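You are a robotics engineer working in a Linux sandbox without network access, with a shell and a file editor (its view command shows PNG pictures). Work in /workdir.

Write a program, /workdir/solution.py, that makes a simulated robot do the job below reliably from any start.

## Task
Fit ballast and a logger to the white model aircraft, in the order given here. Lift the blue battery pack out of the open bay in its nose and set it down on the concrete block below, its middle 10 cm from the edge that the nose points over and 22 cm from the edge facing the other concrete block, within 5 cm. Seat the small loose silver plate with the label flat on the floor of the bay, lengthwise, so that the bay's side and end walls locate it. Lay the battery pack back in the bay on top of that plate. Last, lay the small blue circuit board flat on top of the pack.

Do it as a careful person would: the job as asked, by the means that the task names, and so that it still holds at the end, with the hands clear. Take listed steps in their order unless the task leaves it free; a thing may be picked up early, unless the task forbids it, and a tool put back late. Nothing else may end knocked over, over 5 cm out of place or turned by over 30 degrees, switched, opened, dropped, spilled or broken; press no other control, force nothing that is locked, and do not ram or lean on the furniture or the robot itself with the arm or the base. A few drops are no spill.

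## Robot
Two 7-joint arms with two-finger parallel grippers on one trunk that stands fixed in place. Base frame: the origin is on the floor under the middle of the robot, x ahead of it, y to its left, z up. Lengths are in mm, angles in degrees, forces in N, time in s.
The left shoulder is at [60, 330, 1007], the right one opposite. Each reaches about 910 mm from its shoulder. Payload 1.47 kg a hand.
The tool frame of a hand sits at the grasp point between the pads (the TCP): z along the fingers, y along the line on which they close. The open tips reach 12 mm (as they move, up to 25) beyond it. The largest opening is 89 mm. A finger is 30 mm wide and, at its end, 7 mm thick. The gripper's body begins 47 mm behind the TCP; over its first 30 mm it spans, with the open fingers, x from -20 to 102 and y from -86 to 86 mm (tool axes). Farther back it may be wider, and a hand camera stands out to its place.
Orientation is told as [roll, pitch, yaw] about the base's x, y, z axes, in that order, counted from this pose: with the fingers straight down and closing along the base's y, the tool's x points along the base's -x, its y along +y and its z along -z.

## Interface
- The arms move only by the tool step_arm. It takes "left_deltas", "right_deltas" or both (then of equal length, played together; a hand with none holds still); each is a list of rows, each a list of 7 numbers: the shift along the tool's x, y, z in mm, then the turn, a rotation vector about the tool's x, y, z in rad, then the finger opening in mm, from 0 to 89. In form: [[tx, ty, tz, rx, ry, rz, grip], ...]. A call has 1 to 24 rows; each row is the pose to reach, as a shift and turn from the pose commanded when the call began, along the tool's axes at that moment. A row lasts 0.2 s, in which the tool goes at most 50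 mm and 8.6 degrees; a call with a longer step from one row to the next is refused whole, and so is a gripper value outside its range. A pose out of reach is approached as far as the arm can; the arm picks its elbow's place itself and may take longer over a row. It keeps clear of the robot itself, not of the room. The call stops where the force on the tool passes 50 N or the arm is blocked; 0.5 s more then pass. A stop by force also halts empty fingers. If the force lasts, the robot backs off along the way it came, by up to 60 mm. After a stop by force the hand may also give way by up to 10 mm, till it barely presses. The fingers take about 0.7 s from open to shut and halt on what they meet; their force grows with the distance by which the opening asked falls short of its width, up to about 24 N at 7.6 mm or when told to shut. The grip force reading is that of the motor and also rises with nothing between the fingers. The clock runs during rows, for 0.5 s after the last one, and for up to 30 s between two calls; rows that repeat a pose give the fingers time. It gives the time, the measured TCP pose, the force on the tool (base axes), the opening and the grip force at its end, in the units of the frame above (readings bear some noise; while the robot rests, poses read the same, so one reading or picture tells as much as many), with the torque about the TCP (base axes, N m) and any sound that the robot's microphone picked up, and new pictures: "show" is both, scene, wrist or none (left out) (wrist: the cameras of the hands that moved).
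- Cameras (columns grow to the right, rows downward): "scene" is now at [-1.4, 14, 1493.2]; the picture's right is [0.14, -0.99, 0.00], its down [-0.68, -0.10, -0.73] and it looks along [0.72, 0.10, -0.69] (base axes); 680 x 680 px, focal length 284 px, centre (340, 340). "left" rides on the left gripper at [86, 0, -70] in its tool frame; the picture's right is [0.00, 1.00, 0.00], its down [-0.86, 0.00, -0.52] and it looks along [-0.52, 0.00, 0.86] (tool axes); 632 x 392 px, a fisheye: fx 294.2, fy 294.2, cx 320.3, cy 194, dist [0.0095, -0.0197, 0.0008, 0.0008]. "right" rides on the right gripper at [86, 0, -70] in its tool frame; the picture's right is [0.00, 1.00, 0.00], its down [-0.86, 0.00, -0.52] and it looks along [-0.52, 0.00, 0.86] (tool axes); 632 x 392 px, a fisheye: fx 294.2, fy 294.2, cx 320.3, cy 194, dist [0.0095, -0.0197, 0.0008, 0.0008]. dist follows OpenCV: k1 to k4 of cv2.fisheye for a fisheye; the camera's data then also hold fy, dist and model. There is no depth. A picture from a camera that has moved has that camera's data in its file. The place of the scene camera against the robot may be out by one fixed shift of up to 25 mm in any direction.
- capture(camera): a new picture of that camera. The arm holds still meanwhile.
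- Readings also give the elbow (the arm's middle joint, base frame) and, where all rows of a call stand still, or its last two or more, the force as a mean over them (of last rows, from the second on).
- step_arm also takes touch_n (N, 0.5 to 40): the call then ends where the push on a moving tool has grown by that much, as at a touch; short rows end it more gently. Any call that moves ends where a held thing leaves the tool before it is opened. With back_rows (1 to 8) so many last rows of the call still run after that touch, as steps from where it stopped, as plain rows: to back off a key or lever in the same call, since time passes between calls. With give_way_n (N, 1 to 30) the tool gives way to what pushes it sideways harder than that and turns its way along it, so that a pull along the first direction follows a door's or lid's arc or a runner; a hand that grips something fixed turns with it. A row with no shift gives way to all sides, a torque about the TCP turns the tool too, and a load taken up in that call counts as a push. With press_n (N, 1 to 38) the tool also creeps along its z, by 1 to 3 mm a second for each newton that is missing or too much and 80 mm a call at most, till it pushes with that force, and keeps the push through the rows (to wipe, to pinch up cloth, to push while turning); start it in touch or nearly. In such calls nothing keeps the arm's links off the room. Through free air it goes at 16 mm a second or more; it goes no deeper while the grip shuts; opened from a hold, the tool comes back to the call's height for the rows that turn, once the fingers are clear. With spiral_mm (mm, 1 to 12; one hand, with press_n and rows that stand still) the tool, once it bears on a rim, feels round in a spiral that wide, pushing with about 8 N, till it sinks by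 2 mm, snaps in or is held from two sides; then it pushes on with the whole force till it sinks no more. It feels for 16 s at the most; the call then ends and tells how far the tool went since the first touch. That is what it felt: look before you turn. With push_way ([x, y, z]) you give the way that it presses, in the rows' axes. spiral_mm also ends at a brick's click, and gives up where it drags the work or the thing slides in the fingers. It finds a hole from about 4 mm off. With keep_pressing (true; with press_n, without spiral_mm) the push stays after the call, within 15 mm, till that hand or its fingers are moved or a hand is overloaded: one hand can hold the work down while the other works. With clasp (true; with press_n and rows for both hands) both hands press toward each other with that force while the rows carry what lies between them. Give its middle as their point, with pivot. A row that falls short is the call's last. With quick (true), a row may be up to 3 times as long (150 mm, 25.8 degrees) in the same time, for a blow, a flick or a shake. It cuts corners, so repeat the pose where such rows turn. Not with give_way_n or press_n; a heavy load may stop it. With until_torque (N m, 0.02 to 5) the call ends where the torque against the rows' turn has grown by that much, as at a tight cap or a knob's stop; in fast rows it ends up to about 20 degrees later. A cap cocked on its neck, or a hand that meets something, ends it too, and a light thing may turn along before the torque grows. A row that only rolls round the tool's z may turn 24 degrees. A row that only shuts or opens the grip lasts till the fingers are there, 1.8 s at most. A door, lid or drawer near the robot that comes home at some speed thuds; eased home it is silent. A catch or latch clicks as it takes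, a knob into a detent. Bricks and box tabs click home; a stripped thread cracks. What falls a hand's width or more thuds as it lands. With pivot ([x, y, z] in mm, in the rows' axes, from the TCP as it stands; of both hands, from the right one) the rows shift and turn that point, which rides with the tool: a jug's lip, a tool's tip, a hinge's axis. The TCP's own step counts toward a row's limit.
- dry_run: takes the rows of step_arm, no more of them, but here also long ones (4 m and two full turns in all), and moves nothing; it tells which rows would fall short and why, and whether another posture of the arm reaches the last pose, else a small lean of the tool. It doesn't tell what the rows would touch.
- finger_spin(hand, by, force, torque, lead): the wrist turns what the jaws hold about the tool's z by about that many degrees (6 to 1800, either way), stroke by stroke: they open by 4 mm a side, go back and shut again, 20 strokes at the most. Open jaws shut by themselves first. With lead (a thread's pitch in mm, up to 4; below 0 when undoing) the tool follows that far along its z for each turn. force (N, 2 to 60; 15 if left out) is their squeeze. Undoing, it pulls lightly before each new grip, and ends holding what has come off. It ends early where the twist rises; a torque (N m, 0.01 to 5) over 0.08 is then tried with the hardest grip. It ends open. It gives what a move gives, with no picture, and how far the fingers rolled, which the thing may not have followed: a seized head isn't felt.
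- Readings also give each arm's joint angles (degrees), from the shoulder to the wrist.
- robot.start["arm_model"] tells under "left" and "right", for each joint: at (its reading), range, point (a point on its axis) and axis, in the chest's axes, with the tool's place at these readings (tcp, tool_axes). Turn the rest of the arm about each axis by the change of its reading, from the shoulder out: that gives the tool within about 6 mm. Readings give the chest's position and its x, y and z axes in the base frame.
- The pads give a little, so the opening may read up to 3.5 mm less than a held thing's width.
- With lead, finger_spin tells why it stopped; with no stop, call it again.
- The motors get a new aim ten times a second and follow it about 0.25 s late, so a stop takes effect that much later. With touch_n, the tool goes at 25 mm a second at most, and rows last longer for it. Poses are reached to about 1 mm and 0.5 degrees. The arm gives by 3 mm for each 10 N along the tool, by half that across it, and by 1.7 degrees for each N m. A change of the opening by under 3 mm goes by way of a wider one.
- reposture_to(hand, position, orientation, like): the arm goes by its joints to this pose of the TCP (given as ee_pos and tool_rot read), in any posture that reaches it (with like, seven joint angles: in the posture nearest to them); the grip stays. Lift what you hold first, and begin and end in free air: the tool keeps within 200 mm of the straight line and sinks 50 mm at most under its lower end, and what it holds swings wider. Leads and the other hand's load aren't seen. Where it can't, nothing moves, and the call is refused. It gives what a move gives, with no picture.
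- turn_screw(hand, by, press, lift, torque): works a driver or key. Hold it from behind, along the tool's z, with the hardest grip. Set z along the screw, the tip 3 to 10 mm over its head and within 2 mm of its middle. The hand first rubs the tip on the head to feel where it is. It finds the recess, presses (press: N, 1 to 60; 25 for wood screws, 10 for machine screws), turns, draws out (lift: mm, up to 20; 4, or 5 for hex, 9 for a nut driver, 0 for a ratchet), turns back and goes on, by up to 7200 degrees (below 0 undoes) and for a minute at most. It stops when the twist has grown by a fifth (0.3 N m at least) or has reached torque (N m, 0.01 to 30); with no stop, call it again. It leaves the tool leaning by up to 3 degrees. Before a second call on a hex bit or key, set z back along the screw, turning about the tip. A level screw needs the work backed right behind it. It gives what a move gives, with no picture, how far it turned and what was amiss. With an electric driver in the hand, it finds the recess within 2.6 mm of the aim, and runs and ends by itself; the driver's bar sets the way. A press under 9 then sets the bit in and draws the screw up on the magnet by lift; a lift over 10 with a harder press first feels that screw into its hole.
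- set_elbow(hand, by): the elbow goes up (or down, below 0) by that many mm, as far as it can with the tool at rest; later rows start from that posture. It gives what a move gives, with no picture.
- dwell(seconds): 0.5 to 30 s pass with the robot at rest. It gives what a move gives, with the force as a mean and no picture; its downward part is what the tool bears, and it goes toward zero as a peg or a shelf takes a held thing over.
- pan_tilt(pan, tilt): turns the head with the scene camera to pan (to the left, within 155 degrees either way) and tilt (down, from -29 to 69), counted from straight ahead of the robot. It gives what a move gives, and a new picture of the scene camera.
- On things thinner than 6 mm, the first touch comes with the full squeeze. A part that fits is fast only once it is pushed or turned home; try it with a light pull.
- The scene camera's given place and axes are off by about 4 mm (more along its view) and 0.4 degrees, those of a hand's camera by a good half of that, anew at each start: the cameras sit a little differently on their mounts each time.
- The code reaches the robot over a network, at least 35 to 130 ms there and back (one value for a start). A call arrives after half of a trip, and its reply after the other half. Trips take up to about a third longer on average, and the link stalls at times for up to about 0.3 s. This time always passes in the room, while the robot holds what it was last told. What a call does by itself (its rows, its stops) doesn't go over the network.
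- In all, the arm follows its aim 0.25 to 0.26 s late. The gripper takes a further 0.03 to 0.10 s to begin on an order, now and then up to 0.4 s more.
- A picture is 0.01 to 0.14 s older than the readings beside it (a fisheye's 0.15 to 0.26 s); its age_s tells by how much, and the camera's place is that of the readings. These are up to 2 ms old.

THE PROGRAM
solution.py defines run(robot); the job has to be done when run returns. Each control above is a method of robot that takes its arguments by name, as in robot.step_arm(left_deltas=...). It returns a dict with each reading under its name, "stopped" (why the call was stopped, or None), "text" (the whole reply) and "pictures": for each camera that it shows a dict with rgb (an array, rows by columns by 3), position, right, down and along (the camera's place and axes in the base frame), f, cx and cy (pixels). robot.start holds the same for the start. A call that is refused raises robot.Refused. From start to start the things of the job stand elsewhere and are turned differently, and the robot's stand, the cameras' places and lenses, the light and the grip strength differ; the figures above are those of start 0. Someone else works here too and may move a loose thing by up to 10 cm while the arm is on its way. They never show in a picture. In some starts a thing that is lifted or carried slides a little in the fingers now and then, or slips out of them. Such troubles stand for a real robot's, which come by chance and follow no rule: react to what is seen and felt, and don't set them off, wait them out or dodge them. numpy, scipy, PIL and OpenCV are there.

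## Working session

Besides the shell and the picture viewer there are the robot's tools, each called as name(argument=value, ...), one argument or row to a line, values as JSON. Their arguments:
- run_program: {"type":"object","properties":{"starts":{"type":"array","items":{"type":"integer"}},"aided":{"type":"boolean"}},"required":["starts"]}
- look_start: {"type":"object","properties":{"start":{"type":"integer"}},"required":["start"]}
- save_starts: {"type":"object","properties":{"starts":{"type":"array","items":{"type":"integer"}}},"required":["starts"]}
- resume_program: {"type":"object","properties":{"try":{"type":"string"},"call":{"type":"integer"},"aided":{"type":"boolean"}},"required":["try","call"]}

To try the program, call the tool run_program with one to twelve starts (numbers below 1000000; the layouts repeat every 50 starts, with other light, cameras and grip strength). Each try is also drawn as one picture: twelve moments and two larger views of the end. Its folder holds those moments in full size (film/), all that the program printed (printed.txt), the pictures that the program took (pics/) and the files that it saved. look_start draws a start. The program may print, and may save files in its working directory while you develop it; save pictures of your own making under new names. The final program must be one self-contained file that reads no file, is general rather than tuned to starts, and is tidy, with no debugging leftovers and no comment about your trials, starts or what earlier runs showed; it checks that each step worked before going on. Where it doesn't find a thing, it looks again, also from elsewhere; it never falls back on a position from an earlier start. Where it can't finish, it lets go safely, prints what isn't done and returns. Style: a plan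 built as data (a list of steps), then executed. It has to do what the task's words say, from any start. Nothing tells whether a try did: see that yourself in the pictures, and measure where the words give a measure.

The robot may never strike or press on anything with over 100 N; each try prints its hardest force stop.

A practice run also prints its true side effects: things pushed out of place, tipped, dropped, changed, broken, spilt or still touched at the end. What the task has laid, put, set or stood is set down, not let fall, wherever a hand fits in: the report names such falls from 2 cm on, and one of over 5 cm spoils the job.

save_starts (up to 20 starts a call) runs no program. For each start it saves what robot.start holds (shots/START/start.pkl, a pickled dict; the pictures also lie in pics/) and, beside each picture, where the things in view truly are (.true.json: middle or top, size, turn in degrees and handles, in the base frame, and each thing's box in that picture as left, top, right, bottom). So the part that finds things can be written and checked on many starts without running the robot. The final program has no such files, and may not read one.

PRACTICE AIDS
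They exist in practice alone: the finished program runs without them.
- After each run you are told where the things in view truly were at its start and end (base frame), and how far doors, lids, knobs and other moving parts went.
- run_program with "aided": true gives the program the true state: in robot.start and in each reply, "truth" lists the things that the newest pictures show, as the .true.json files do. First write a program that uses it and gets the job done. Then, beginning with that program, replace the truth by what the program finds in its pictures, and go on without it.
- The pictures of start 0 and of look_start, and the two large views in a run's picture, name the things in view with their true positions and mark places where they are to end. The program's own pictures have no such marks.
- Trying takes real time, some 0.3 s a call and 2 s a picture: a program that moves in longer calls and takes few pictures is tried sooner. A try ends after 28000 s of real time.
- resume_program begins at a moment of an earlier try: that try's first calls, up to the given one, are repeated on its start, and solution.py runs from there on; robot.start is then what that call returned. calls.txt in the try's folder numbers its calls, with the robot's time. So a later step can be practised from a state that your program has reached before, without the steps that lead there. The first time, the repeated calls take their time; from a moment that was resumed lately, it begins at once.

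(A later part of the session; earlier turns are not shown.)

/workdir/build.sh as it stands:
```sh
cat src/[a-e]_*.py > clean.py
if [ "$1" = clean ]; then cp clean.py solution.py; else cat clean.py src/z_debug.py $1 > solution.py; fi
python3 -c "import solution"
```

```bash
cd /workdir; cat src/c_vision.py
```

```text
# ---------------------------------------------------------------- seeing

CLEAR_EDGE = {"tint": 0.02, "grey": 0.02, "dark": 0.05}     # change per px of a distinct edge
LYING = (5, 5, 4, 0.2, 0.2, 8)      # how far a fit may stray in x, y, z, roll, pitch and yaw
ANYHOW = (6, 6, 15, 6, 6, 8)


class View:
    """A picture of a hand camera. Its channels hold brightness, blueness and what is in plain sight."""

    def __init__(self, picture, camera, hidden=()):
        self.picture, self.camera = picture, camera
        rgb = cv2.GaussianBlur(picture["rgb"].astype(np.float32), (0, 0), 0.7)
        grey = rgb.mean(axis=2)
        lit = (grey > 40) & (grey < 235)
        red, blue = rgb[..., 0], rgb[..., 2]
        red = red * np.median(blue[lit] / (red[lit] + 1))
        rows, columns = np.indices(grey.shape)
        sight = np.hypot(columns - picture["cx"], rows - picture["cy"]) < 0.48 * grey.shape[1]
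        sight = sight.astype(np.float32)
        for box in hidden:
            cv2.fillConvexPoly(sight, cv2.convexHull(self.project(box).astype(np.int32)), 0)
        self.channels = {"grey": grey / 255, "dark": -np.minimum(grey, 170) / 255,
                         "blue": (blue - red) / (blue + red + 20), "tint": (blue - red) / 255,
                         "sight": sight}

    def project(self, points):
        x, y, z = np.moveaxis(apply(inv(self.camera), points), -1, 0)
        lens = self.picture
        radius = np.hypot(x, y) + 1e-9
        angle = np.arctan2(radius, z)
        scale = angle * np.polyval([*lens["dist"][::-1], 1], np.minimum(angle, 1.5) ** 2) / radius
        return np.stack([lens["cx"] + lens["f"] * scale * x, lens["cy"] + lens["fy"] * scale * y], -1)

    def flat(self, frame, half, step=1):
        """The channels on the x-y plane of a frame: columns run along x and rows along y."""
        y, x = np.mgrid[-half:half + 1, -half:half + 1] * step
        pixels = self.project(apply(frame, np.stack([x, y, 0 * x], -1))).astype(np.float32)
        return {name: cv2.remap(self.channels[name], pixels, None, cv2.INTER_LINEAR)
                for name in ("grey", "blue", "sight")}


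def fit_edges(view, edges, guess, freedom, reaches=(3, 1.5, 1)):
    """Move a model onto the edges in the picture. Returns its pose and the share of edges met."""
    points, tangents, outwards, channels, signs = (np.array(part) for part in zip(*edges))
    eye, focal = view.camera[:3, 3], view.picture["f"]
    change = np.zeros(6)
    for reach in reaches:
        frame = guess @ pose(*change)
        probes = apply(frame, points[:, None] + outwards[:, None] * np.linspace(-reach, reach, 41)[:, None])
        pixels = view.project(probes)
        pitch = norm(pixels[:, 1] - pixels[:, 0], axis=1, keepdims=True)
        slopes = np.zeros(pixels.shape[:2])
        for name in set(channels):
            mine = channels == name
            values = map_coordinates(view.channels[name], pixels[mine].T[::-1], mode="nearest").T
            slopes[mine] = np.gradient(values, axis=1) / pitch[mine] / CLEAR_EDGE[name]
        slopes = np.where(signs[:, None] == 0, np.abs(slopes), slopes * signs[:, None])
        peaks = slopes.argmax(axis=1)
        weights = np.clip(slopes.max(axis=1), 0, 1) * (peaks > 0) * (peaks < 40)
        weights *= map_coordinates(view.channels["sight"], pixels[:, 20].T[::-1], order=0)
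        rays = probes[np.arange(len(peaks)), peaks] - eye
        normals = unit(np.cross(rays, tangents @ frame[:3, :3].T))
        normals *= focal / norm(rays, axis=1, keepdims=True)

        def misses(values):
            return ((apply(guess @ pose(*values), points) - eye) * normals).sum(axis=1)

        def residuals(values):
            miss = misses(values) / 0.5
            return np.r_[weights * np.sign(miss) * np.sqrt(np.log1p(miss ** 2)), values / freedom]

        change = least_squares(residuals, change, x_scale=freedom, max_nfev=25).x
    met = (np.abs(misses(change)) < 1) & (weights > 0.4)
    return guess @ pose(*change), met.mean()


def best_match(maps, score_of, frame, radius, turns, step=1):
    """Turn flat maps about their middle and return the pose and value of the best score."""
    size = len(maps["grey"])
    half = size // 2
    outside = np.hypot(*(np.indices((size, size)) - half)) * step > radius
    best, best_score = frame, -np.inf
    for turn in turns:
        warp = cv2.getRotationMatrix2D((half, half), float(turn), 1)
        scores = score_of({name: cv2.warpAffine(image, warp, (size, size)) for name, image in maps.items()})
        scores[outside] = -1
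        _, score, _, (column, row) = cv2.minMaxLoc(scores)
        if score > best_score:
            best = frame @ pose(yaw=turn) @ pose((column - half) * step, (row - half) * step)
            best_score = score
    return best, best_score


def correlation(image, template, noise):
    size = template.shape[::-1]
    variance = cv2.blur(image * image, size) - cv2.blur(image, size) ** 2
    return cv2.filter2D(image, -1, template / template.size) / np.sqrt(np.abs(variance) + noise ** 2)


def rectangle_score(maps, length, width):
    """How much of a rectangle's outline shows as an edge, whether in brightness or in hue."""
    total = 0
    for axis, across, along in ((1, length, width), (0, width, length)):
        short, long = ((1, 7), (1, along - 3)) if axis else ((7, 1), (along - 3, 1))
        grey, blue = (cv2.blur(np.gradient(maps[name], axis=axis), short) for name in ("grey", "blue"))
        sides = cv2.blur(np.minimum(np.hypot(grey / 0.025, blue / 0.02), 1), long)
        total = total + np.roll(sides, across // 2, axis) + np.roll(sides, -across // 2, axis)
    return total / 4


def likeness(thing, maps):
    """For each place in the maps, how much it looks like the thing: about 1 at best."""
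    length, width, _ = thing.size
    in_sight = cv2.blur(maps["sight"], (length + 1, width + 1))
    if thing.channel == "blue":
        return correlation(maps["blue"], thing.pattern, 0.05) * in_sight
    # Bare metal mirrors the room, so only its label, its outline and its lack of colour count.
    coloured = cv2.blur((np.abs(maps["blue"]) > 0.2).astype(np.float32), (length - 3, width - 3))
    label = correlation(maps["grey"], thing.pattern, 0.015)
    return (0.5 * label + 0.5 * rectangle_score(maps, length, width) - 2 * coloured) * in_sight


def find(view, thing, guess, radius, turns=range(0, 360, 6), freedom=LYING):
    """The pose of a thing within a radius of the guess, or None if it isn't seen there."""
    face = pose(z=thing.face)
    maps = view.flat(guess @ face, int(radius) + 48)
    match, score = best_match(maps, lambda turned: likeness(thing, turned), guess @ face, radius, turns)
    if score < 0.6:
        return None
    found, met = fit_edges(view, thing.edges, match @ inv(face), freedom)
    return found if met > 0.4 else None


def find_from_afar(view, thing):
    """A blue thing at an unknown height: each blue blob is tried at the distance its size tells."""
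    blue = cv2.morphologyEx((view.channels["blue"] > 0.13).astype(np.uint8), cv2.MORPH_CLOSE, np.ones((5, 5)))
    lens = view.picture
    for contour in cv2.findContours(blue, cv2.RETR_EXTERNAL, cv2.CHAIN_APPROX_SIMPLE)[0]:
        (column, row), sides, _ = cv2.minAreaRect(contour)
        if max(sides) < 20:
            continue
        x, y = (column - lens["cx"]) / lens["f"], (row - lens["cy"]) / lens["fy"]
        angle = np.hypot(x, y)
        ray = np.array([x * np.sinc(angle / np.pi), y * np.sinc(angle / np.pi), np.cos(angle)])
        for scale in (1, 0.9, 1.1):
            face = pose(*apply(view.camera, ray * scale * thing.size[0] * lens["f"] / max(sides)))
            found = find(view, thing, raised(face, -thing.face), 20, freedom=(30, 30, 60, 0.2, 0.2, 8))
            if found is not None:
                return found
    return None


def find_block(view, level):
    """The frame of the block's near corner, or None; level lies on its top and heads like the nose.

    The frame's x axis points out over the edge under the nose and its y axis toward the other
    block, so the top lies where both are negative.
    """
    def corner_score(maps):
        shade = np.log(maps["grey"] + 0.05) - 4 * maps["blue"]
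        in_sight = cv2.erode(maps["sight"], np.ones((5, 5))) * (np.abs(maps["blue"]) < 0.15)
        fall_y, fall_x = (np.clip(-slope / 0.05, -1, 1) * in_sight for slope in np.gradient(shade))
        nose_edge = cv2.blur(fall_x, (1, 100), anchor=(0, 99))
        side_edge = cv2.blur(fall_y, (100, 1), anchor=(99, 0))
        return np.minimum(nose_edge, side_edge) / 2 + (nose_edge + side_edge) / 4

    corner, score = best_match(view.flat(level, 175, 3), corner_score, level, 220, range(-40, 41, 2), 3)
    return corner if score > 0.6 else None
```

```bash
cd /workdir; cat src/d_arm.py src/z_debug.py
```

```text
# ---------------------------------------------------------------- the arm

class Arm:
    """One arm: its readings, its moves, its hand camera and a model that foresees its posture."""

    def __init__(self, robot, side):
        self.robot, self.side, self.reading = robot, side, robot.start
        model, chest = robot.start["arm_model"][side], np.array(robot.start["chest position"])
        self.model_joints, self.limits = np.array(model["at"]), np.array(model["range"])
        self.model_points, self.model_axes = model["point"] + chest, unit(np.array(model["axis"]))
        self.model_tool = self.aim = self.tool
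        self.opening = WIDE_OPEN
        self.load = None        # the width of what the fingers hold
        camera = np.eye(4)
        camera[:3] = np.transpose([robot.start["pictures"][side][key]
                                   for key in ("right", "down", "along", "position")])
        self.mount = advance(pose(), *difference(self.tool, camera))
        self.open_pictures = [robot.start["pictures"][side]]

    @property
    def tool(self):
        return pose(*self.reading[self.side + "_ee_pos"], *self.reading[self.side + "_tool_rot"]) @ FINGERS_DOWN

    @property
    def joints(self):
        return np.array(self.reading[self.side + "_joint angles"], float)

    @property
    def width(self):
        return self.reading[self.side + "_grip_width"]

    # ---- model

    def chain(self, joints):
        """The tool's pose, and a point on each joint's axis and that axis."""
        turns = Rotation.from_rotvec(self.model_axes * np.radians(joints - self.model_joints)[:, None])
        frame, points, axes = np.eye(4), [], []
        for turn, point, axis in zip(turns.as_matrix(), self.model_points, self.model_axes):
            points.append(apply(frame, point))
            axes.append(frame[:3, :3] @ axis)
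            step = pose(*(point - turn @ point))
            step[:3, :3] = turn
            frame = frame @ step
        return frame @ self.model_tool, np.array(points), np.array(axes)

    def solve(self, joints, target):
        """The joints that the least motion brings to the target, or None if it is out of reach."""
        for _ in range(20):
            tool, points, axes = self.chain(joints)
            shift, turn = difference(tool, target)
            miss = np.r_[tool[:3, :3] @ shift / 300, tool[:3, :3] @ turn]
            if norm(miss) < 0.002:
                within = (joints > self.limits[:, 0] + 10) & (joints < self.limits[:, 1] - 10)
                return joints if within.all() and joints[3] > 38 else None
            jacobian = np.vstack([np.cross(axes, tool[:3, 3] - points).T / 300, axes.T])
            change = jacobian.T @ np.linalg.solve(jacobian @ jacobian.T + 1e-4 * np.eye(6), miss)
            joints = joints + np.degrees(change) * min(1, 0.3 / np.abs(change).max())
        return None

    def spheres(self, joints):
        """Centres and radii of spheres that cover the arm from the elbow to the knuckles."""
        tool, points, axes = self.chain(joints)
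        elbow, wrist = points[3], points[4]
        forearm = axes[4] * np.sign(axes[4] @ (elbow - wrist))
        hand = apply(tool, [(0, 0, -247), (0, 0, -95), (97, 0, -88), (45, 0, -130), (0, 55, -65), (0, -55, -65)])
        links = [(elbow, elbow + 60 * axes[3], 50),
                 (elbow + 60 * axes[3], wrist + 260 * forearm + 40 * axes[3], 48),
                 (wrist + 260 * forearm, wrist + 110 * forearm, 45),
                 (wrist + 100 * forearm + 35 * axes[5], wrist + 60 * axes[5], 43),
                 (wrist, hand[0], 48), (hand[0], hand[1], 48), (hand[2], hand[3], 28), (hand[4], hand[5], 24)]
        return (np.vstack([np.linspace(start, end, 5) for start, end, _ in links]),
                np.repeat([radius for _, _, radius in links], 5))

    def postures(self, stops):
        """Foresee the joints along straight moves through the stops; ends with None if out of reach."""
        joints, here = self.joints, self.aim
        for stop in stops:
            shift, turn = difference(here, stop)
            count = int(max(norm(shift) / 50, np.degrees(norm(turn)) / 15)) + 1
            for part in np.arange(1, count + 1) / count:
                joints = self.solve(joints, advance(here, shift * part, turn * part))
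                yield joints
                if joints is None:
                    return
            here = stop

    # ---- moves

    def move(self, target=None, step=35, opening=None, wait=0, **options):
        """Go straight to the target at step mm a row. Returns whether a touch ended the move."""
        target = self.aim if target is None else target
        self.opening = self.opening if opening is None else opening
        while True:
            shift, turn = difference(self.aim, target)
            needed = int(max(norm(shift) / step, np.degrees(norm(turn)) / 7)) + 1
            count = min(needed, 24 - wait)
            parts = [row / needed for row in range(1, count + 1)] + [count / needed] * wait
            rows = [np.r_[shift * part, turn * part, self.opening].tolist() for part in parts]
            self.reading = self.robot.step_arm(**{self.side + "_deltas": rows}, **options)
            self.aim = advance(self.aim, shift * parts[-1], turn * parts[-1])
            stopped = self.reading["stopped"]
            short = norm(self.aim[:3, 3] - self.tool[:3, 3]) > 10
            if stopped or short:
                self.aim = self.tool
            if self.load is not None and self.width < self.load - 5:
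                self.load = None
                raise Setback("it slipped out of the fingers")
            if stopped and "touch_n" in options and "as was asked" in stopped:
                return True
            if stopped or short:
                raise Setback(stopped or "the arm fell short")
            if count == needed:
                return False

    def settle(self, target):
        """Go slowly to the target and take out what error is left."""
        self.move(target, step=12, wait=1)
        for _ in range(2):
            error = target[:3, 3] - self.tool[:3, 3]
            if norm(error[:2]) < 0.6:
                break
            self.move(pose(*0.8 * error) @ self.aim)

    def feel_down(self, depth, step=1.5):
        """Go down by at most depth. Returns whether something was touched."""
        return self.move(raised(self.aim, -depth), step=step, touch_n=3)

    def reposture(self, target, like):
        angles = Rotation.from_matrix((target @ FINGERS_DOWN)[:3, :3]).as_euler("xyz", degrees=True)
        self.reading = self.robot.reposture_to(hand=self.side, position=target[:3, 3].tolist(),
                                               orientation=angles.tolist(), like=list(like))
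        self.aim = self.tool
        if self.reading["stopped"]:
            raise Setback(self.reading["stopped"])

    # ---- camera

    def look(self, held_boxes=()):
        """A picture taken once the arm is still. The hand and what it holds count as out of sight."""
        self.move(wait=1, show="wrist")
        picture = self.reading["pictures"][self.side]
        if self.opening == WIDE_OPEN:
            self.open_pictures.append(picture)
        hidden = [apply(self.tool, box) for box in (*hand_boxes(self.width), *held_boxes)]
        return View(picture, self.tool @ self.mount, hidden)

    def calibrate(self):
        """Find how the camera sits on the hand from where its pictures show the open fingers."""
        mean = dict(self.open_pictures[0], rgb=np.mean([each["rgb"] for each in self.open_pictures], axis=0))
        fingers, met = fit_edges(View(mean, self.mount), finger_edges(self.width), pose(),
                                 (3, 3, 3, 0.3, 0.3, 0.3), reaches=(8, 4, 2, 1))
        if met < 0.6:
            raise Setback("the fingers are not clear in the pictures")
        self.mount = inv(fingers) @ self.mount



# ======== development wrapper
import pickle as _pk, sys as _sys, io as _io, builtins as _bi, traceback as _tb
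_LOG=[];_TXT=[];_S={'truth':{},'t':0,'n':0}
def _p(*a): _TXT.append(f"{_S['t']:6.1f} "+' '.join(str(x) for x in a))
def print(*a):
    _p('##',*a)
    if not str(a[0]).startswith('Done'): _bi.print(_S['t'],*a)
def _sh(m): return None if m is None else [round(float(x),1) for x in np.r_[m[:3,3],Rotation.from_matrix(m[:3,:3]).as_euler('xyz',degrees=True)]]
class _Rob:
    def __init__(s,r): s._r=r;s.start=r.start;s.Refused=r.Refused
    def __getattr__(s,n):
        f=getattr(s._r,n)
        def g(**k):
            r=f(**k);_S['t']=r.get('time',_S['t']);_S['n']+=1
            if r.get('pictures'): _S['truth']={t['name']:t for t in r.get('truth',[])}
            h='right' if 'right_deltas' in k or k.get('hand')=='right' else 'left'
            if h+'_ee_pos' in r:
                _p('   .',_S['n'],h[0],r[h+'_ee_pos'],r[h+'_tool_rot'],'w',r[h+'_grip_width'],r[h+'_grip_force'],'F',r[h+'_contact_force'],[int(x) for x in r[h+'_joint angles']],'T' if 'touch_n' in k else '','PIC' if r.get('pictures') else '',(r['stopped'] or '')[:150].replace('the force on the tool changed by as much as was asked','touch').split('; the commanded')[0],*[l for l in r['text'].split('\n') if 'sound' in l or 'heard' in l or 'microphone' in l])
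            return r
        return g
_find,_best,_fit,_fb=find,best_match,fit_edges,find_block
def best_match(*a,**k):
    r=_best(*a,**k);_S['score']=round(r[1],2);return r
def fit_edges(view,edges,*a,**k):
    r=_fit(view,edges,*a,**k);_S['met']=round(r[1],2)
    if edges is BAY_RIM: _p('bay',getattr(view,'id',None),_sh(r[0]),_S['met'],'true',_S['truth'].get('aircraft battery bay',{}).get('top'))
    if edges[0][3]=='dark': _p('calib',_sh(r[0]),_S['met'])
    return r
def find_block(v,l):
    r=_fb(v,l);_p('block',_sh(r),_S['score'],None if r is None else _sh(r@pose(-100,-220)));return r
def find(view,thing,guess,radius,*a,**k):
    _S['met']=None
    r=_find(view,thing,guess,radius,*a,**k)
    t=_S['truth'].get('shim' if 'plate' in thing.name else thing.name)
    who=_sys._getframe(1).f_code.co_name
    c=None if r is None else _sh(r@pose(z=thing.size[2]/2))
    _p('find',who,'v',getattr(view,'id',None),thing.name,c,'s',_S['score'],'m',_S['met'],*(('true',t['centre'],t['yaw'],t['tilt']) if t else ()),*(('ERR',np.round(np.array(c[:3])-t['centre'],1)) if t and c else ()))
    if hasattr(view,'id'): _LOG[view.id]['finds'].append((who,thing.name,guess,radius,a,k,r))
    return r
_look=Arm.look
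def _lk(s,*a,**k):
    v=_look(s,*a,**k);v.id=len(_LOG)
    p=dict(v.picture);p['rgb']=cv2.imencode('.png',p['rgb'])[1]
    _LOG.append(dict(picture=p,camera=v.camera,tool=s.tool,width=s.width,held=a,load=s.load,truth=_S['truth'],t=_S['t'],finds=[]));return v
Arm.look=_lk
_cg=Job.choose_grip
def _cgw(s,*a,**k):
    g=_cg(s,*a,**k);_p(g);return g
Job.choose_grip=_cgw
_run=run
def run(robot):
    try: _run(_Rob(robot))
    except Exception: print(_tb.format_exc())
    open('log.txt','w').write('\n'.join(_TXT)+'\n');_pk.dump(_LOG,open('views.pkl','wb'))
```

```bash
cd /workdir; cat src/e_job.py
```

```text
# ---------------------------------------------------------------- the job

ATTEMPTS = 8
CRUISE = 75                 # height of the TCP over block or bay on level moves
CLEARANCE = 12              # the least room between the arm and an obstacle
GRID = (250, 2)             # half size in cells and cell size of the map of the block's top

RIGHT_REST = pose(280, -420, 1280) @ FINGERS_DOWN
LOOKOUTS = [pose(x, y, 1200, pitch=30, yaw=150) @ FINGERS_DOWN
            for x, y in ((520, 80), (480, -60), (540, 220), (400, 80))]
ELBOW_INWARD = (112, 69, -103, 99, 84, 91, -58)


@dataclass(frozen=True)
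class Place:
    on_block: bool          # whether it is told in the block's frame, or else in the bay's
    middle: tuple           # where the middle of the thing's underside belongs
    play: tuple             # how far off it may end along x, y and z
    rest: float = 0         # how far above it the fingers come to rest


PARKING = Place(True, (-100, -220, 0), (33, 33, 6))
HANDY_SPOT = Place(True, (-90, -90, 0), (50, 50, 6))
BAY_FLOOR = Place(False, (0, 0, 0), (10, 3.5, 4), rest=BAY_SIZE[2])
ON_PLATE = Place(False, (0, 0, PLATE.size[2]), (4.5, 3.5, 2))
ON_PACK = Place(False, (3, 0, PLATE.size[2] + PACK.size[2]), (8, 5, 5))


@dataclass(frozen=True)
class Grip:
    turn: float             # of the hand against the thing: 0 or 180 across it, 90 or 270 along it
    lean: float
    shift: float            # along the pads, off the thing's middle
    width: float
    gap: float              # between each open finger and the thing

    def tool(self, tips):
        """The tool's pose in the thing's frame, with the tips' lowest corner at that height."""
        low_corner = 15 * np.sin(np.radians(self.lean))
        return (pose(yaw=self.turn) @ pose(self.shift, 0, tips + low_corner, pitch=self.lean)
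                @ FINGERS_DOWN @ pose(z=-tip_length(self.width)))

    def room(self, points):
        """How near points in the thing's frame come to the ground that the fingers sweep."""
        local = apply(inv(pose(yaw=self.turn) @ pose(self.shift)), points)[:, :2]
        reach = self.width / 2 + self.gap + FINGER_THICKNESS
        return box_distance(local, (FINGER_WIDTH / 2, reach)).min(initial=99)


def levelled(frame):
    return pose(*frame[:3, 3], yaw=heading(frame))


def box_of(thing, frame, margin):
    length, width, height = thing.size
    x, y = length / 2 + margin, width / 2 + margin
    return apply(frame, corners((-x, x), (-y, y), (0, height)))


class Job:
    def __init__(self, robot):
        self.arm, self.idle_arm = Arm(robot, "left"), Arm(robot, "right")
        self.bay = self.block = None
        self.seen = {}          # thing: where it was last seen
        self.held = self.grip = self.in_hand = None
        self.clutter = np.zeros((2 * GRID[0] + 1,) * 2, bool)

    # ---- getting about

    def is_upper(self, frame):
        return frame[2, 3] > self.bay[2, 3] - 40

    def cruising(self, tool):
        ground = self.bay if self.is_upper(tool) else self.block
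        return raised(tool, ground[2, 3] + CRUISE - tool[2, 3])

    def in_shaft(self, height, lean, x=0, y=0):
        above_bay = height - self.bay[2, 3]
        return self.bay @ pose(SHAFT[0] + x, SHAFT[1] + y, above_bay, pitch=lean) @ FINGERS_DOWN

    def route(self, start, target):
        """Stops that lead to the target: level moves at cruising height, and the shaft between."""
        stops = [start, self.cruising(start), self.cruising(target), target]
        if self.is_upper(start) != self.is_upper(target):
            stops[2:2] = [self.in_shaft(end[2, 3], tilt(end @ FINGERS_DOWN)) for end in stops[1:3]]
        return [stop for before, stop, after in zip(stops, stops[1:], stops[2:])
                if max(norm((stop - other)[:2, 3]) for other in (before, after)) > 5] + [target]

    def clearance(self, joints):
        centres, radii = self.arm.spheres(joints)
        return min((box_distance(apply(inv(self.bay @ frame), centres), half) - radii).min()
                   for frame, half in OBSTACLES.values())

    def can_visit(self, *targets):
        """Whether the arm gets to these poses in turn and keeps off the obstacles all the way."""
        stops = [stop for leg in zip((self.arm.aim, *targets), targets) for stop in self.route(*leg)]
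        least = min(CLEARANCE, self.clearance(self.arm.joints) - 5)
        return all(joints is not None and self.clearance(joints) > least for joints in self.arm.postures(stops))

    def travel(self, target, opening=None):
        if not self.can_visit(target):
            raise Setback("there is no clear way for the arm")
        for stop in self.route(self.arm.aim, target):
            shift, turn = difference(self.arm.aim, stop)
            if stop is target or norm(shift) > 2 or norm(turn) > 0.02:
                self.arm.move(stop, opening=opening if stop is target else None)

    # ---- looking

    @property
    def holding(self):
        return self.arm.load is not None

    def look(self):
        return self.arm.look([box_of(self.held, self.in_hand, 8)] if self.holding else [])

    def views(self, upper):
        """Views of the bay or of the block's top, from one place after another."""
        if upper:
            posts = [self.bay @ pose(x, y, z, pitch=15) @ FINGERS_DOWN for x, y, z in ((25, 0, 75), (45, 25, 95))]
        else:
            posts = [self.in_shaft(self.block[2, 3] + z, lean, x, y) for x, y, z, lean in
                     ((0, 0, 190, 25), (-30, 50, 110, 10), (10, -90, 80, 25), (-60, 20, 90, 35), (40, 0, 300, 35))]
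        for post in posts:
            if self.can_visit(post):
                self.travel(post, None if self.holding else WIDE_OPEN)
                yield self.look()

    def note_clutter(self, view, thing=None):
        """Mark on the map what has a colour, as all things on the block but the plate have."""
        maps = view.flat(self.block, *GRID)
        coloured = np.abs(maps["blue"]) > 0.18
        if thing is not None:
            without = View(view.picture, view.camera, [box_of(thing, self.seen[thing], 3)])
            coloured &= without.flat(self.block, *GRID)["sight"] == 1
        self.clutter = np.where(maps["sight"] == 1, coloured, self.clutter)

    def clutter_near(self, frame, thing):
        """Points on the block within a hand's reach of the frame that other things take up."""
        rows, columns = np.nonzero(self.clutter)
        points = apply(self.block, (np.c_[columns, rows, 0 * rows + GRID[0]] - GRID[0]) * GRID[1])
        if thing is not PLATE and PLATE in self.seen:
            plate = corners(range(-30, 31, 3), range(-15, 16, 3), [0])
            points = np.vstack([points, apply(self.seen[PLATE], plate)])
        return points[norm(points - frame[:3, 3], axis=1) < 130]

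    def find_on_block(self, view, thing):
        return find(view, thing, self.block @ pose(-130, -160), 230)

    def locate(self, thing):
        """Look for the thing, first on the level where it was last seen and then on the other."""
        was_upper = thing in self.seen and self.is_upper(self.seen[thing])
        for upper in (was_upper, not was_upper):
            for view in self.views(upper):
                if upper:
                    height = ON_PACK.middle[2] if thing is BOARD else 2
                    found = find(view, thing, self.bay @ pose(z=height), 60, freedom=ANYHOW)
                else:
                    found = self.find_on_block(view, thing)
                if found is not None:
                    self.seen[thing] = found
                    if not upper:
                        self.note_clutter(view, thing)
                    return found
        raise GiveUp(f"the {thing.name} is nowhere in sight")

    def survey_block(self):
        """Before something is set down: see how high the block is and what lies on it."""
        missing = {PLATE, BOARD} - {self.held}
        missing -= {thing for thing, frame in self.seen.items() if self.is_upper(frame)}
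        for view in self.views(upper=False):
            if BOARD in missing and (board := find_from_afar(view, BOARD)) is not None:
                self.block[2, 3] = board[2, 3]
                missing.remove(BOARD)
            if PLATE in missing and (plate := self.find_on_block(view, PLATE)) is not None:
                self.seen[PLATE] = plate
                missing.remove(PLATE)
            self.note_clutter(view)
            if not missing:
                return

    def measure_bay(self):
        """Fit the rim of the empty bay, seen past the thing in the hand."""
        lean = self.grip.lean
        for height in (90, 110):
            self.travel(self.bay @ pose(45 + 1.4 * lean, 0, height, pitch=lean) @ FINGERS_DOWN)
            bay, met = fit_edges(self.look(), BAY_RIM, self.bay, (3, 3, 0.3, 0.1, 0.1, 3), reaches=(2, 1.2, 1))
            if met > 0.6:
                self.bay = levelled(bay)
                return
        raise Setback("the rim of the empty bay is not clear")

    def frame_of(self, place):
        return (self.block if place.on_block else self.bay) @ pose(*place.middle)

    def lies_at(self, frame, place):
        local = inv(self.frame_of(place)) @ frame
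        lengthwise = place.on_block or abs(wrap(heading(local), 180)) < 7
        return lengthwise and tilt(local) < 7 and (np.abs(local[:3, 3]) < place.play).all()

    # ---- picking up

    def goal_for(self, place, grip):
        """The thing's pose at a place in the bay, that way round which leaves the wrist to the nose."""
        return self.frame_of(place) @ pose(z=place.rest, yaw=-grip.turn)

    def suits(self, grip, thing, place, *via):
        """Whether the thing can be brought to the place in this grip."""
        return place.on_block or (grip.turn % 180 == 0 and self.can_visit(
            *via, self.goal_for(place, grip) @ grip.tool(thing.tips)))

    def choose_grip(self, thing, place):
        """The plainest grip that has room for the fingers; one that suits the place comes first."""
        frame = levelled(self.seen[thing])
        points = apply(inv(frame), self.clutter_near(frame, thing))
        ranked = []
        for turn, shift in product((0, 180, 90, 270), (0, -7, 7, -14, 14)):
            width = thing.size[1] if turn % 180 == 0 else thing.size[0]
            swing = abs(wrap(heading(frame) + turn - heading(self.bay) - 15))
            gap = next((gap for gap in (7, 5, 3, 2) if Grip(turn, 0, shift, width, gap).room(points) > 2), None)
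            if gap is not None and swing < 140:
                ranked += [(abs(lean - thing.lean) + abs(shift) + (7 - gap) ** 2 + swing / 20,
                            Grip(turn, lean, shift, width, gap)) for lean in (0, 5, 10, 15, 20, 30, 40)]
        makeshift = None
        for _, grip in sorted(ranked, key=lambda entry: entry[0]):
            tool = frame @ grip.tool(thing.tips)
            if (makeshift is None or grip.turn % 180 == 0) and self.can_visit(tool):
                if self.suits(grip, thing, place, tool):
                    return grip
                makeshift = makeshift or grip
        if makeshift is None:
            raise Setback(f"there is no way to grip the {thing.name}")
        return makeshift

    def hover(self, thing, place):
        """Come over the thing and look at it again, until it lies where the hand expects it."""
        for _ in range(3):
            expected, grip = levelled(self.seen[thing]), self.choose_grip(thing, place)
            self.travel(self.cruising(expected @ grip.tool(thing.tips)), grip.width + 2 * grip.gap)
            view = self.look()
            found = find(view, thing, expected, 25, freedom=ANYHOW if self.is_upper(expected) else LYING)
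            if found is None:
                break
            if abs(wrap(heading(found) - heading(expected))) > 90:
                found = found @ pose(yaw=180)
            self.seen[thing] = found
            if not self.is_upper(found):
                self.note_clutter(view, thing)
            shift, turn = difference(expected, levelled(found))
            points = apply(inv(found), self.clutter_near(found, thing))
            if norm(shift[:2]) < 8 and norm(turn) < 0.15 and grip.room(points) > 0:
                return levelled(found), grip
        raise Setback(f"the {thing.name} is no longer where it was")

    def pick_up(self, thing, place):
        frame, grip = self.hover(thing, place)
        arm, upper = self.arm, self.is_upper(frame)
        if not upper:
            frame[2, 3] = self.block[2, 3]
        tips = max(thing.tips, self.bay[2, 3] + BAY_SIZE[2] + 1.5 - frame[2, 3]) if upper else thing.tips
        tool = frame @ grip.tool(tips)
        # The tips come out further as the fingers close. For a thin thing they first feel the ground.
        stretch = (tip_length(grip.width) - tip_length(arm.opening)) * -tool[2, 2]
        arm.settle(raised(tool, 14))
        touched = arm.feel_down(14 + (stretch + 5 if thing.tips < 1 else 0))
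        error = arm.tool[2, 3] + stretch - tool[2, 3]
        if touched and error > 3:
            raise Setback(f"a finger came down on something beside the {thing.name}")
        if touched:
            frame = raised(frame, error)
            arm.move(raised(arm.aim, stretch + thing.tips))
        arm.move(opening=0, wait=1)
        if abs(arm.width - grip.width) > 3.5:
            arm.move(opening=grip.width + 2 * grip.gap, wait=1)
            raise Setback(f"the fingers missed the {thing.name}")
        arm.load, self.held, self.grip = grip.width, thing, grip
        self.in_hand = inv(grip.tool(tips))
        self.in_hand[[0, 2], 3] = (inv(arm.tool) @ frame)[[0, 2], 3]
        arm.move(self.cruising(arm.aim), step=12)

    # ---- setting down

    def check_hold(self):
        """See how the thing now sits in the fingers: it may have slid or swung between the pads."""
        view = self.arm.look()
        view.channels["sight"][:] = 1
        slide, sink, swing = 8, (5 if self.held is PACK else 0.7), 8
        across = self.grip.turn % 180 == 0
        freedom = (slide, 1, sink, 0.5, swing, 1) if across else (1, slide, sink, swing, 0.5, 1)
        found = find(view, self.held, self.arm.tool @ self.in_hand, 25, [0], freedom)
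        if found is None:
            raise Setback(f"the {self.held.name} does not sit in the fingers as it should")
        self.in_hand = inv(self.arm.tool) @ found

    def free_spot(self, place):
        """A pose on the block, near the middle of the place, with room for the thing and the hand."""
        middle = self.frame_of(place)
        points = self.clutter_near(middle, self.held)
        offsets = np.linspace(-0.75, 0.75, 7) * place.play[0]
        ranked = []
        for x, y, swing in product(offsets, offsets, range(-90, 106, 15)):
            turn = swing - self.grip.turn
            goal = pose(*apply(middle, (x, y, 0)), yaw=heading(self.bay) + turn)
            local = apply(inv(goal), points)
            room = min(box_distance(local[:, :2], np.divide(self.held.size[:2], 2)).min(initial=99),
                       self.grip.room(local), Grip(0, 0, 0, self.held.size[1], 7).room(local))
            if room > 4:
                ranked.append((np.hypot(x, y) + 2 * max(0, 18 - room) + abs(wrap(turn, 180)) / 6, goal))
        for _, goal in sorted(ranked, key=lambda entry: entry[0]):
            if self.can_visit(goal @ inv(self.in_hand)):
                return goal
        raise Setback(f"there is no room to set the {self.held.name} down")

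    def set_down(self, place):
        arm, thing = self.arm, self.held
        if place.on_block:
            self.survey_block()
        elif place is BAY_FLOOR:
            self.measure_bay()
        goal = self.free_spot(place) if place.on_block else self.goal_for(place, self.grip)
        self.travel(self.cruising(goal @ inv(self.in_hand)))
        self.seen[thing] = goal
        self.check_hold()
        tool = goal @ inv(self.in_hand)
        arm.settle(raised(tool, 10))
        touched = arm.feel_down(22 if place.on_block else 15)
        error = arm.tool[2, 3] - tool[2, 3]
        if not touched or error > (8 if place.on_block else 2.8):
            raise Setback(f"the {thing.name} did not come to rest at the right height")
        if place.on_block:
            self.block[2, 3] += error
        arm.load = None
        # Opened just a little at first, the fingers still guide what has to sink between walls.
        for gap in (2, 6):
            arm.move(opening=self.grip.width + 2 * gap, wait=1)
        arm.move(self.cruising(arm.aim), step=12)

    # ---- the steps of the plan

    def make_ready(self):
        self.idle_arm.move(RIGHT_REST)
        self.arm.reposture(LOOKOUTS[0], ELBOW_INWARD)
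        if np.abs(self.arm.joints - ELBOW_INWARD).max() > 25:
            raise Setback("the elbow did not swing inward")

    def find_aircraft(self):
        """The pack shows where the bay is; the nose is the end that points toward the robot."""
        for lookout in LOOKOUTS:
            self.arm.move(lookout)
            pack = find_from_afar(self.look(), PACK)
            if pack is not None:
                break
        else:
            raise GiveUp("the battery pack is nowhere in sight")
        to_nose = pose(yaw=0 if pack[:2, 0] @ pack[:2, 3] < 0 else 180)
        self.seen[PACK], self.bay = pack, levelled(pack) @ to_nose
        next(self.views(upper=True), None)
        self.arm.calibrate()
        self.bay = levelled(self.locate(PACK)) @ to_nose

    def find_block(self):
        """The size of the board in the picture tells how far below the block's top lies."""
        for x, y in ((0, 0), (40, 50), (-30, 40)):
            self.travel(self.in_shaft(self.bay[2, 3] + CRUISE, 25, x, y))
            view = self.look()
            board = find_from_afar(view, BOARD)
            if board is not None:
                self.block = find_block(view, self.bay @ pose(*SHAFT, board[2, 3] - self.bay[2, 3]))
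            if self.block is not None:
                return
        raise GiveUp("the block with the circuit board is nowhere in sight")

    def transfer(self, thing, place):
        """Bring the thing to the place, and end only when it is seen to lie there."""
        for _ in range(4):
            if not self.holding:
                if self.lies_at(self.locate(thing), place):
                    return
                self.pick_up(thing, place)
            self.set_down(place if self.suits(self.grip, thing, place) else HANDY_SPOT)
        raise Setback(f"the {thing.name} does not lie as it should")

    def press_home(self, thing):
        """Press lightly on the thing; the height of the touch tells that it lies flat on the floor."""
        tool = self.bay @ Grip(0, self.grip.lean, 0, 0, 0).tool(thing.size[2])
        self.travel(self.cruising(tool), opening=0)
        self.arm.settle(raised(tool, 10))
        if not self.arm.feel_down(16) or abs(self.arm.tool[2, 3] - tool[2, 3]) > 2.5:
            self.transfer(thing, BAY_FLOOR)
            raise Setback(f"the {thing.name} does not feel seated")

    def withdraw(self):
        self.travel(self.in_shaft(self.bay[2, 3] + 150, 25, 60), WIDE_OPEN)

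    def let_go(self):
        """After a failure: put down what is held, where that is safe, and get the hand clear."""
        if self.holding:
            self.set_down(HANDY_SPOT)
        if self.bay is not None:
            self.withdraw()


PLAN = [
    ("bring the arms into their working postures", Job.make_ready),
    ("find the aircraft's bay", Job.find_aircraft),
    ("find the concrete block", Job.find_block),
    ("set the battery pack down on the block", Job.transfer, PACK, PARKING),
    ("put the plate on the floor of the bay", Job.transfer, PLATE, BAY_FLOOR),
    ("press the plate home", Job.press_home, PLATE),
    ("lay the battery pack on the plate", Job.transfer, PACK, ON_PLATE),
    ("lay the circuit board on the pack", Job.transfer, BOARD, ON_PACK),
    ("get the hand clear", Job.withdraw),
]


def attempt(robot, action, *arguments):
    """Carry out a step, again after each setback. Returns whether it worked."""
    for _ in range(ATTEMPTS):
        try:
            action(*arguments)
            return True
        except (Setback, robot.Refused) as setback:
            print("Setback:", setback)
        except GiveUp as reason:
            print("Cannot go on:", reason)
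            break
    return False


def run(robot):
    job = Job(robot)
    for index, (title, action, *arguments) in enumerate(PLAN):
        if not attempt(robot, action, job, *arguments):
            attempt(robot, job.let_go)
            print("Not done:", "; ".join(step[0] for step in PLAN[index:]))
            return
        print("Done:", title)
```

```bash
cd /workdir; sed -i 's/ELBOW_INWARD = (112, 69, -103, 99, 84, 91, -58)/ELBOW_INWARD = (100, 60, -128, 97, 72, 96, -42)/' src/e_job.py; sh build.sh
```

```text
(no output)
```

run_program(
  starts=[0],
  aided=true,
)

```text
start 0: the program ran to its end; ended at 231 s after 152 calls; force stops 0; side effects: none; picture: runs/006_start0/film.png
truly, at the start (base frame, mm): battery pack middle [593.0, 74.0, 1005.0], turned -124.0 degrees; concrete block top top [537.0, -14.0, 550.0], turned -135.0 degrees; shim middle [490.0, -46.0, 552.0], turned 46.0 degrees; aircraft battery bay top [593.0, 74.0, 994.0], turned -124.0 degrees; circuit board middle [513.0, -104.0, 554.0], turned -141.0 degrees; aircraft propeller middle [474.0, 163.0, 976.0], turned to -0.0 degrees (shut 0.0, open 360.0); right wing middle [563.0, -396.0, 979.0], turned to 0.0 degrees (shut -5.0, open 5.0)
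truly, at the end (base frame, mm): battery pack middle [593.0, 74.0, 1009.0], turned -124.0 degrees; concrete block top top [537.0, -14.0, 550.0], turned -135.0 degrees; aircraft battery bay top [593.0, 74.0, 994.0], turned -124.0 degrees; circuit board middle [589.0, 76.0, 1025.0], turned 146.0 degrees; aircraft propeller middle [474.0, 163.0, 976.0], turned to -0.0 degrees (shut 0.0, open 360.0); right wing middle [563.0, -396.0, 979.0], turned to 0.0 degrees (shut -5.0, open 5.0)
truly, parts that move: aircraft propeller turns from 0 (shut) to 360 (open) degrees: -0 at the start, -0 to -0 on the way, -0 at the end; right wing turns from -5 (shut) to 5 (open) degrees: 0 at the start, 0 to 0 on the way, 0 at the end; model aircraft slides from -6 (shut) to 6 (open) mm: -0 at the start, -0.1 to -0 on the way, -0.1 at the end; blue cooling blower speed dial turns from 0 (shut) to 100 (open) degrees: 0 at the start, 0 to 0 on the way, 0 at the end
84.8 Setback: the fingers missed the plate
```

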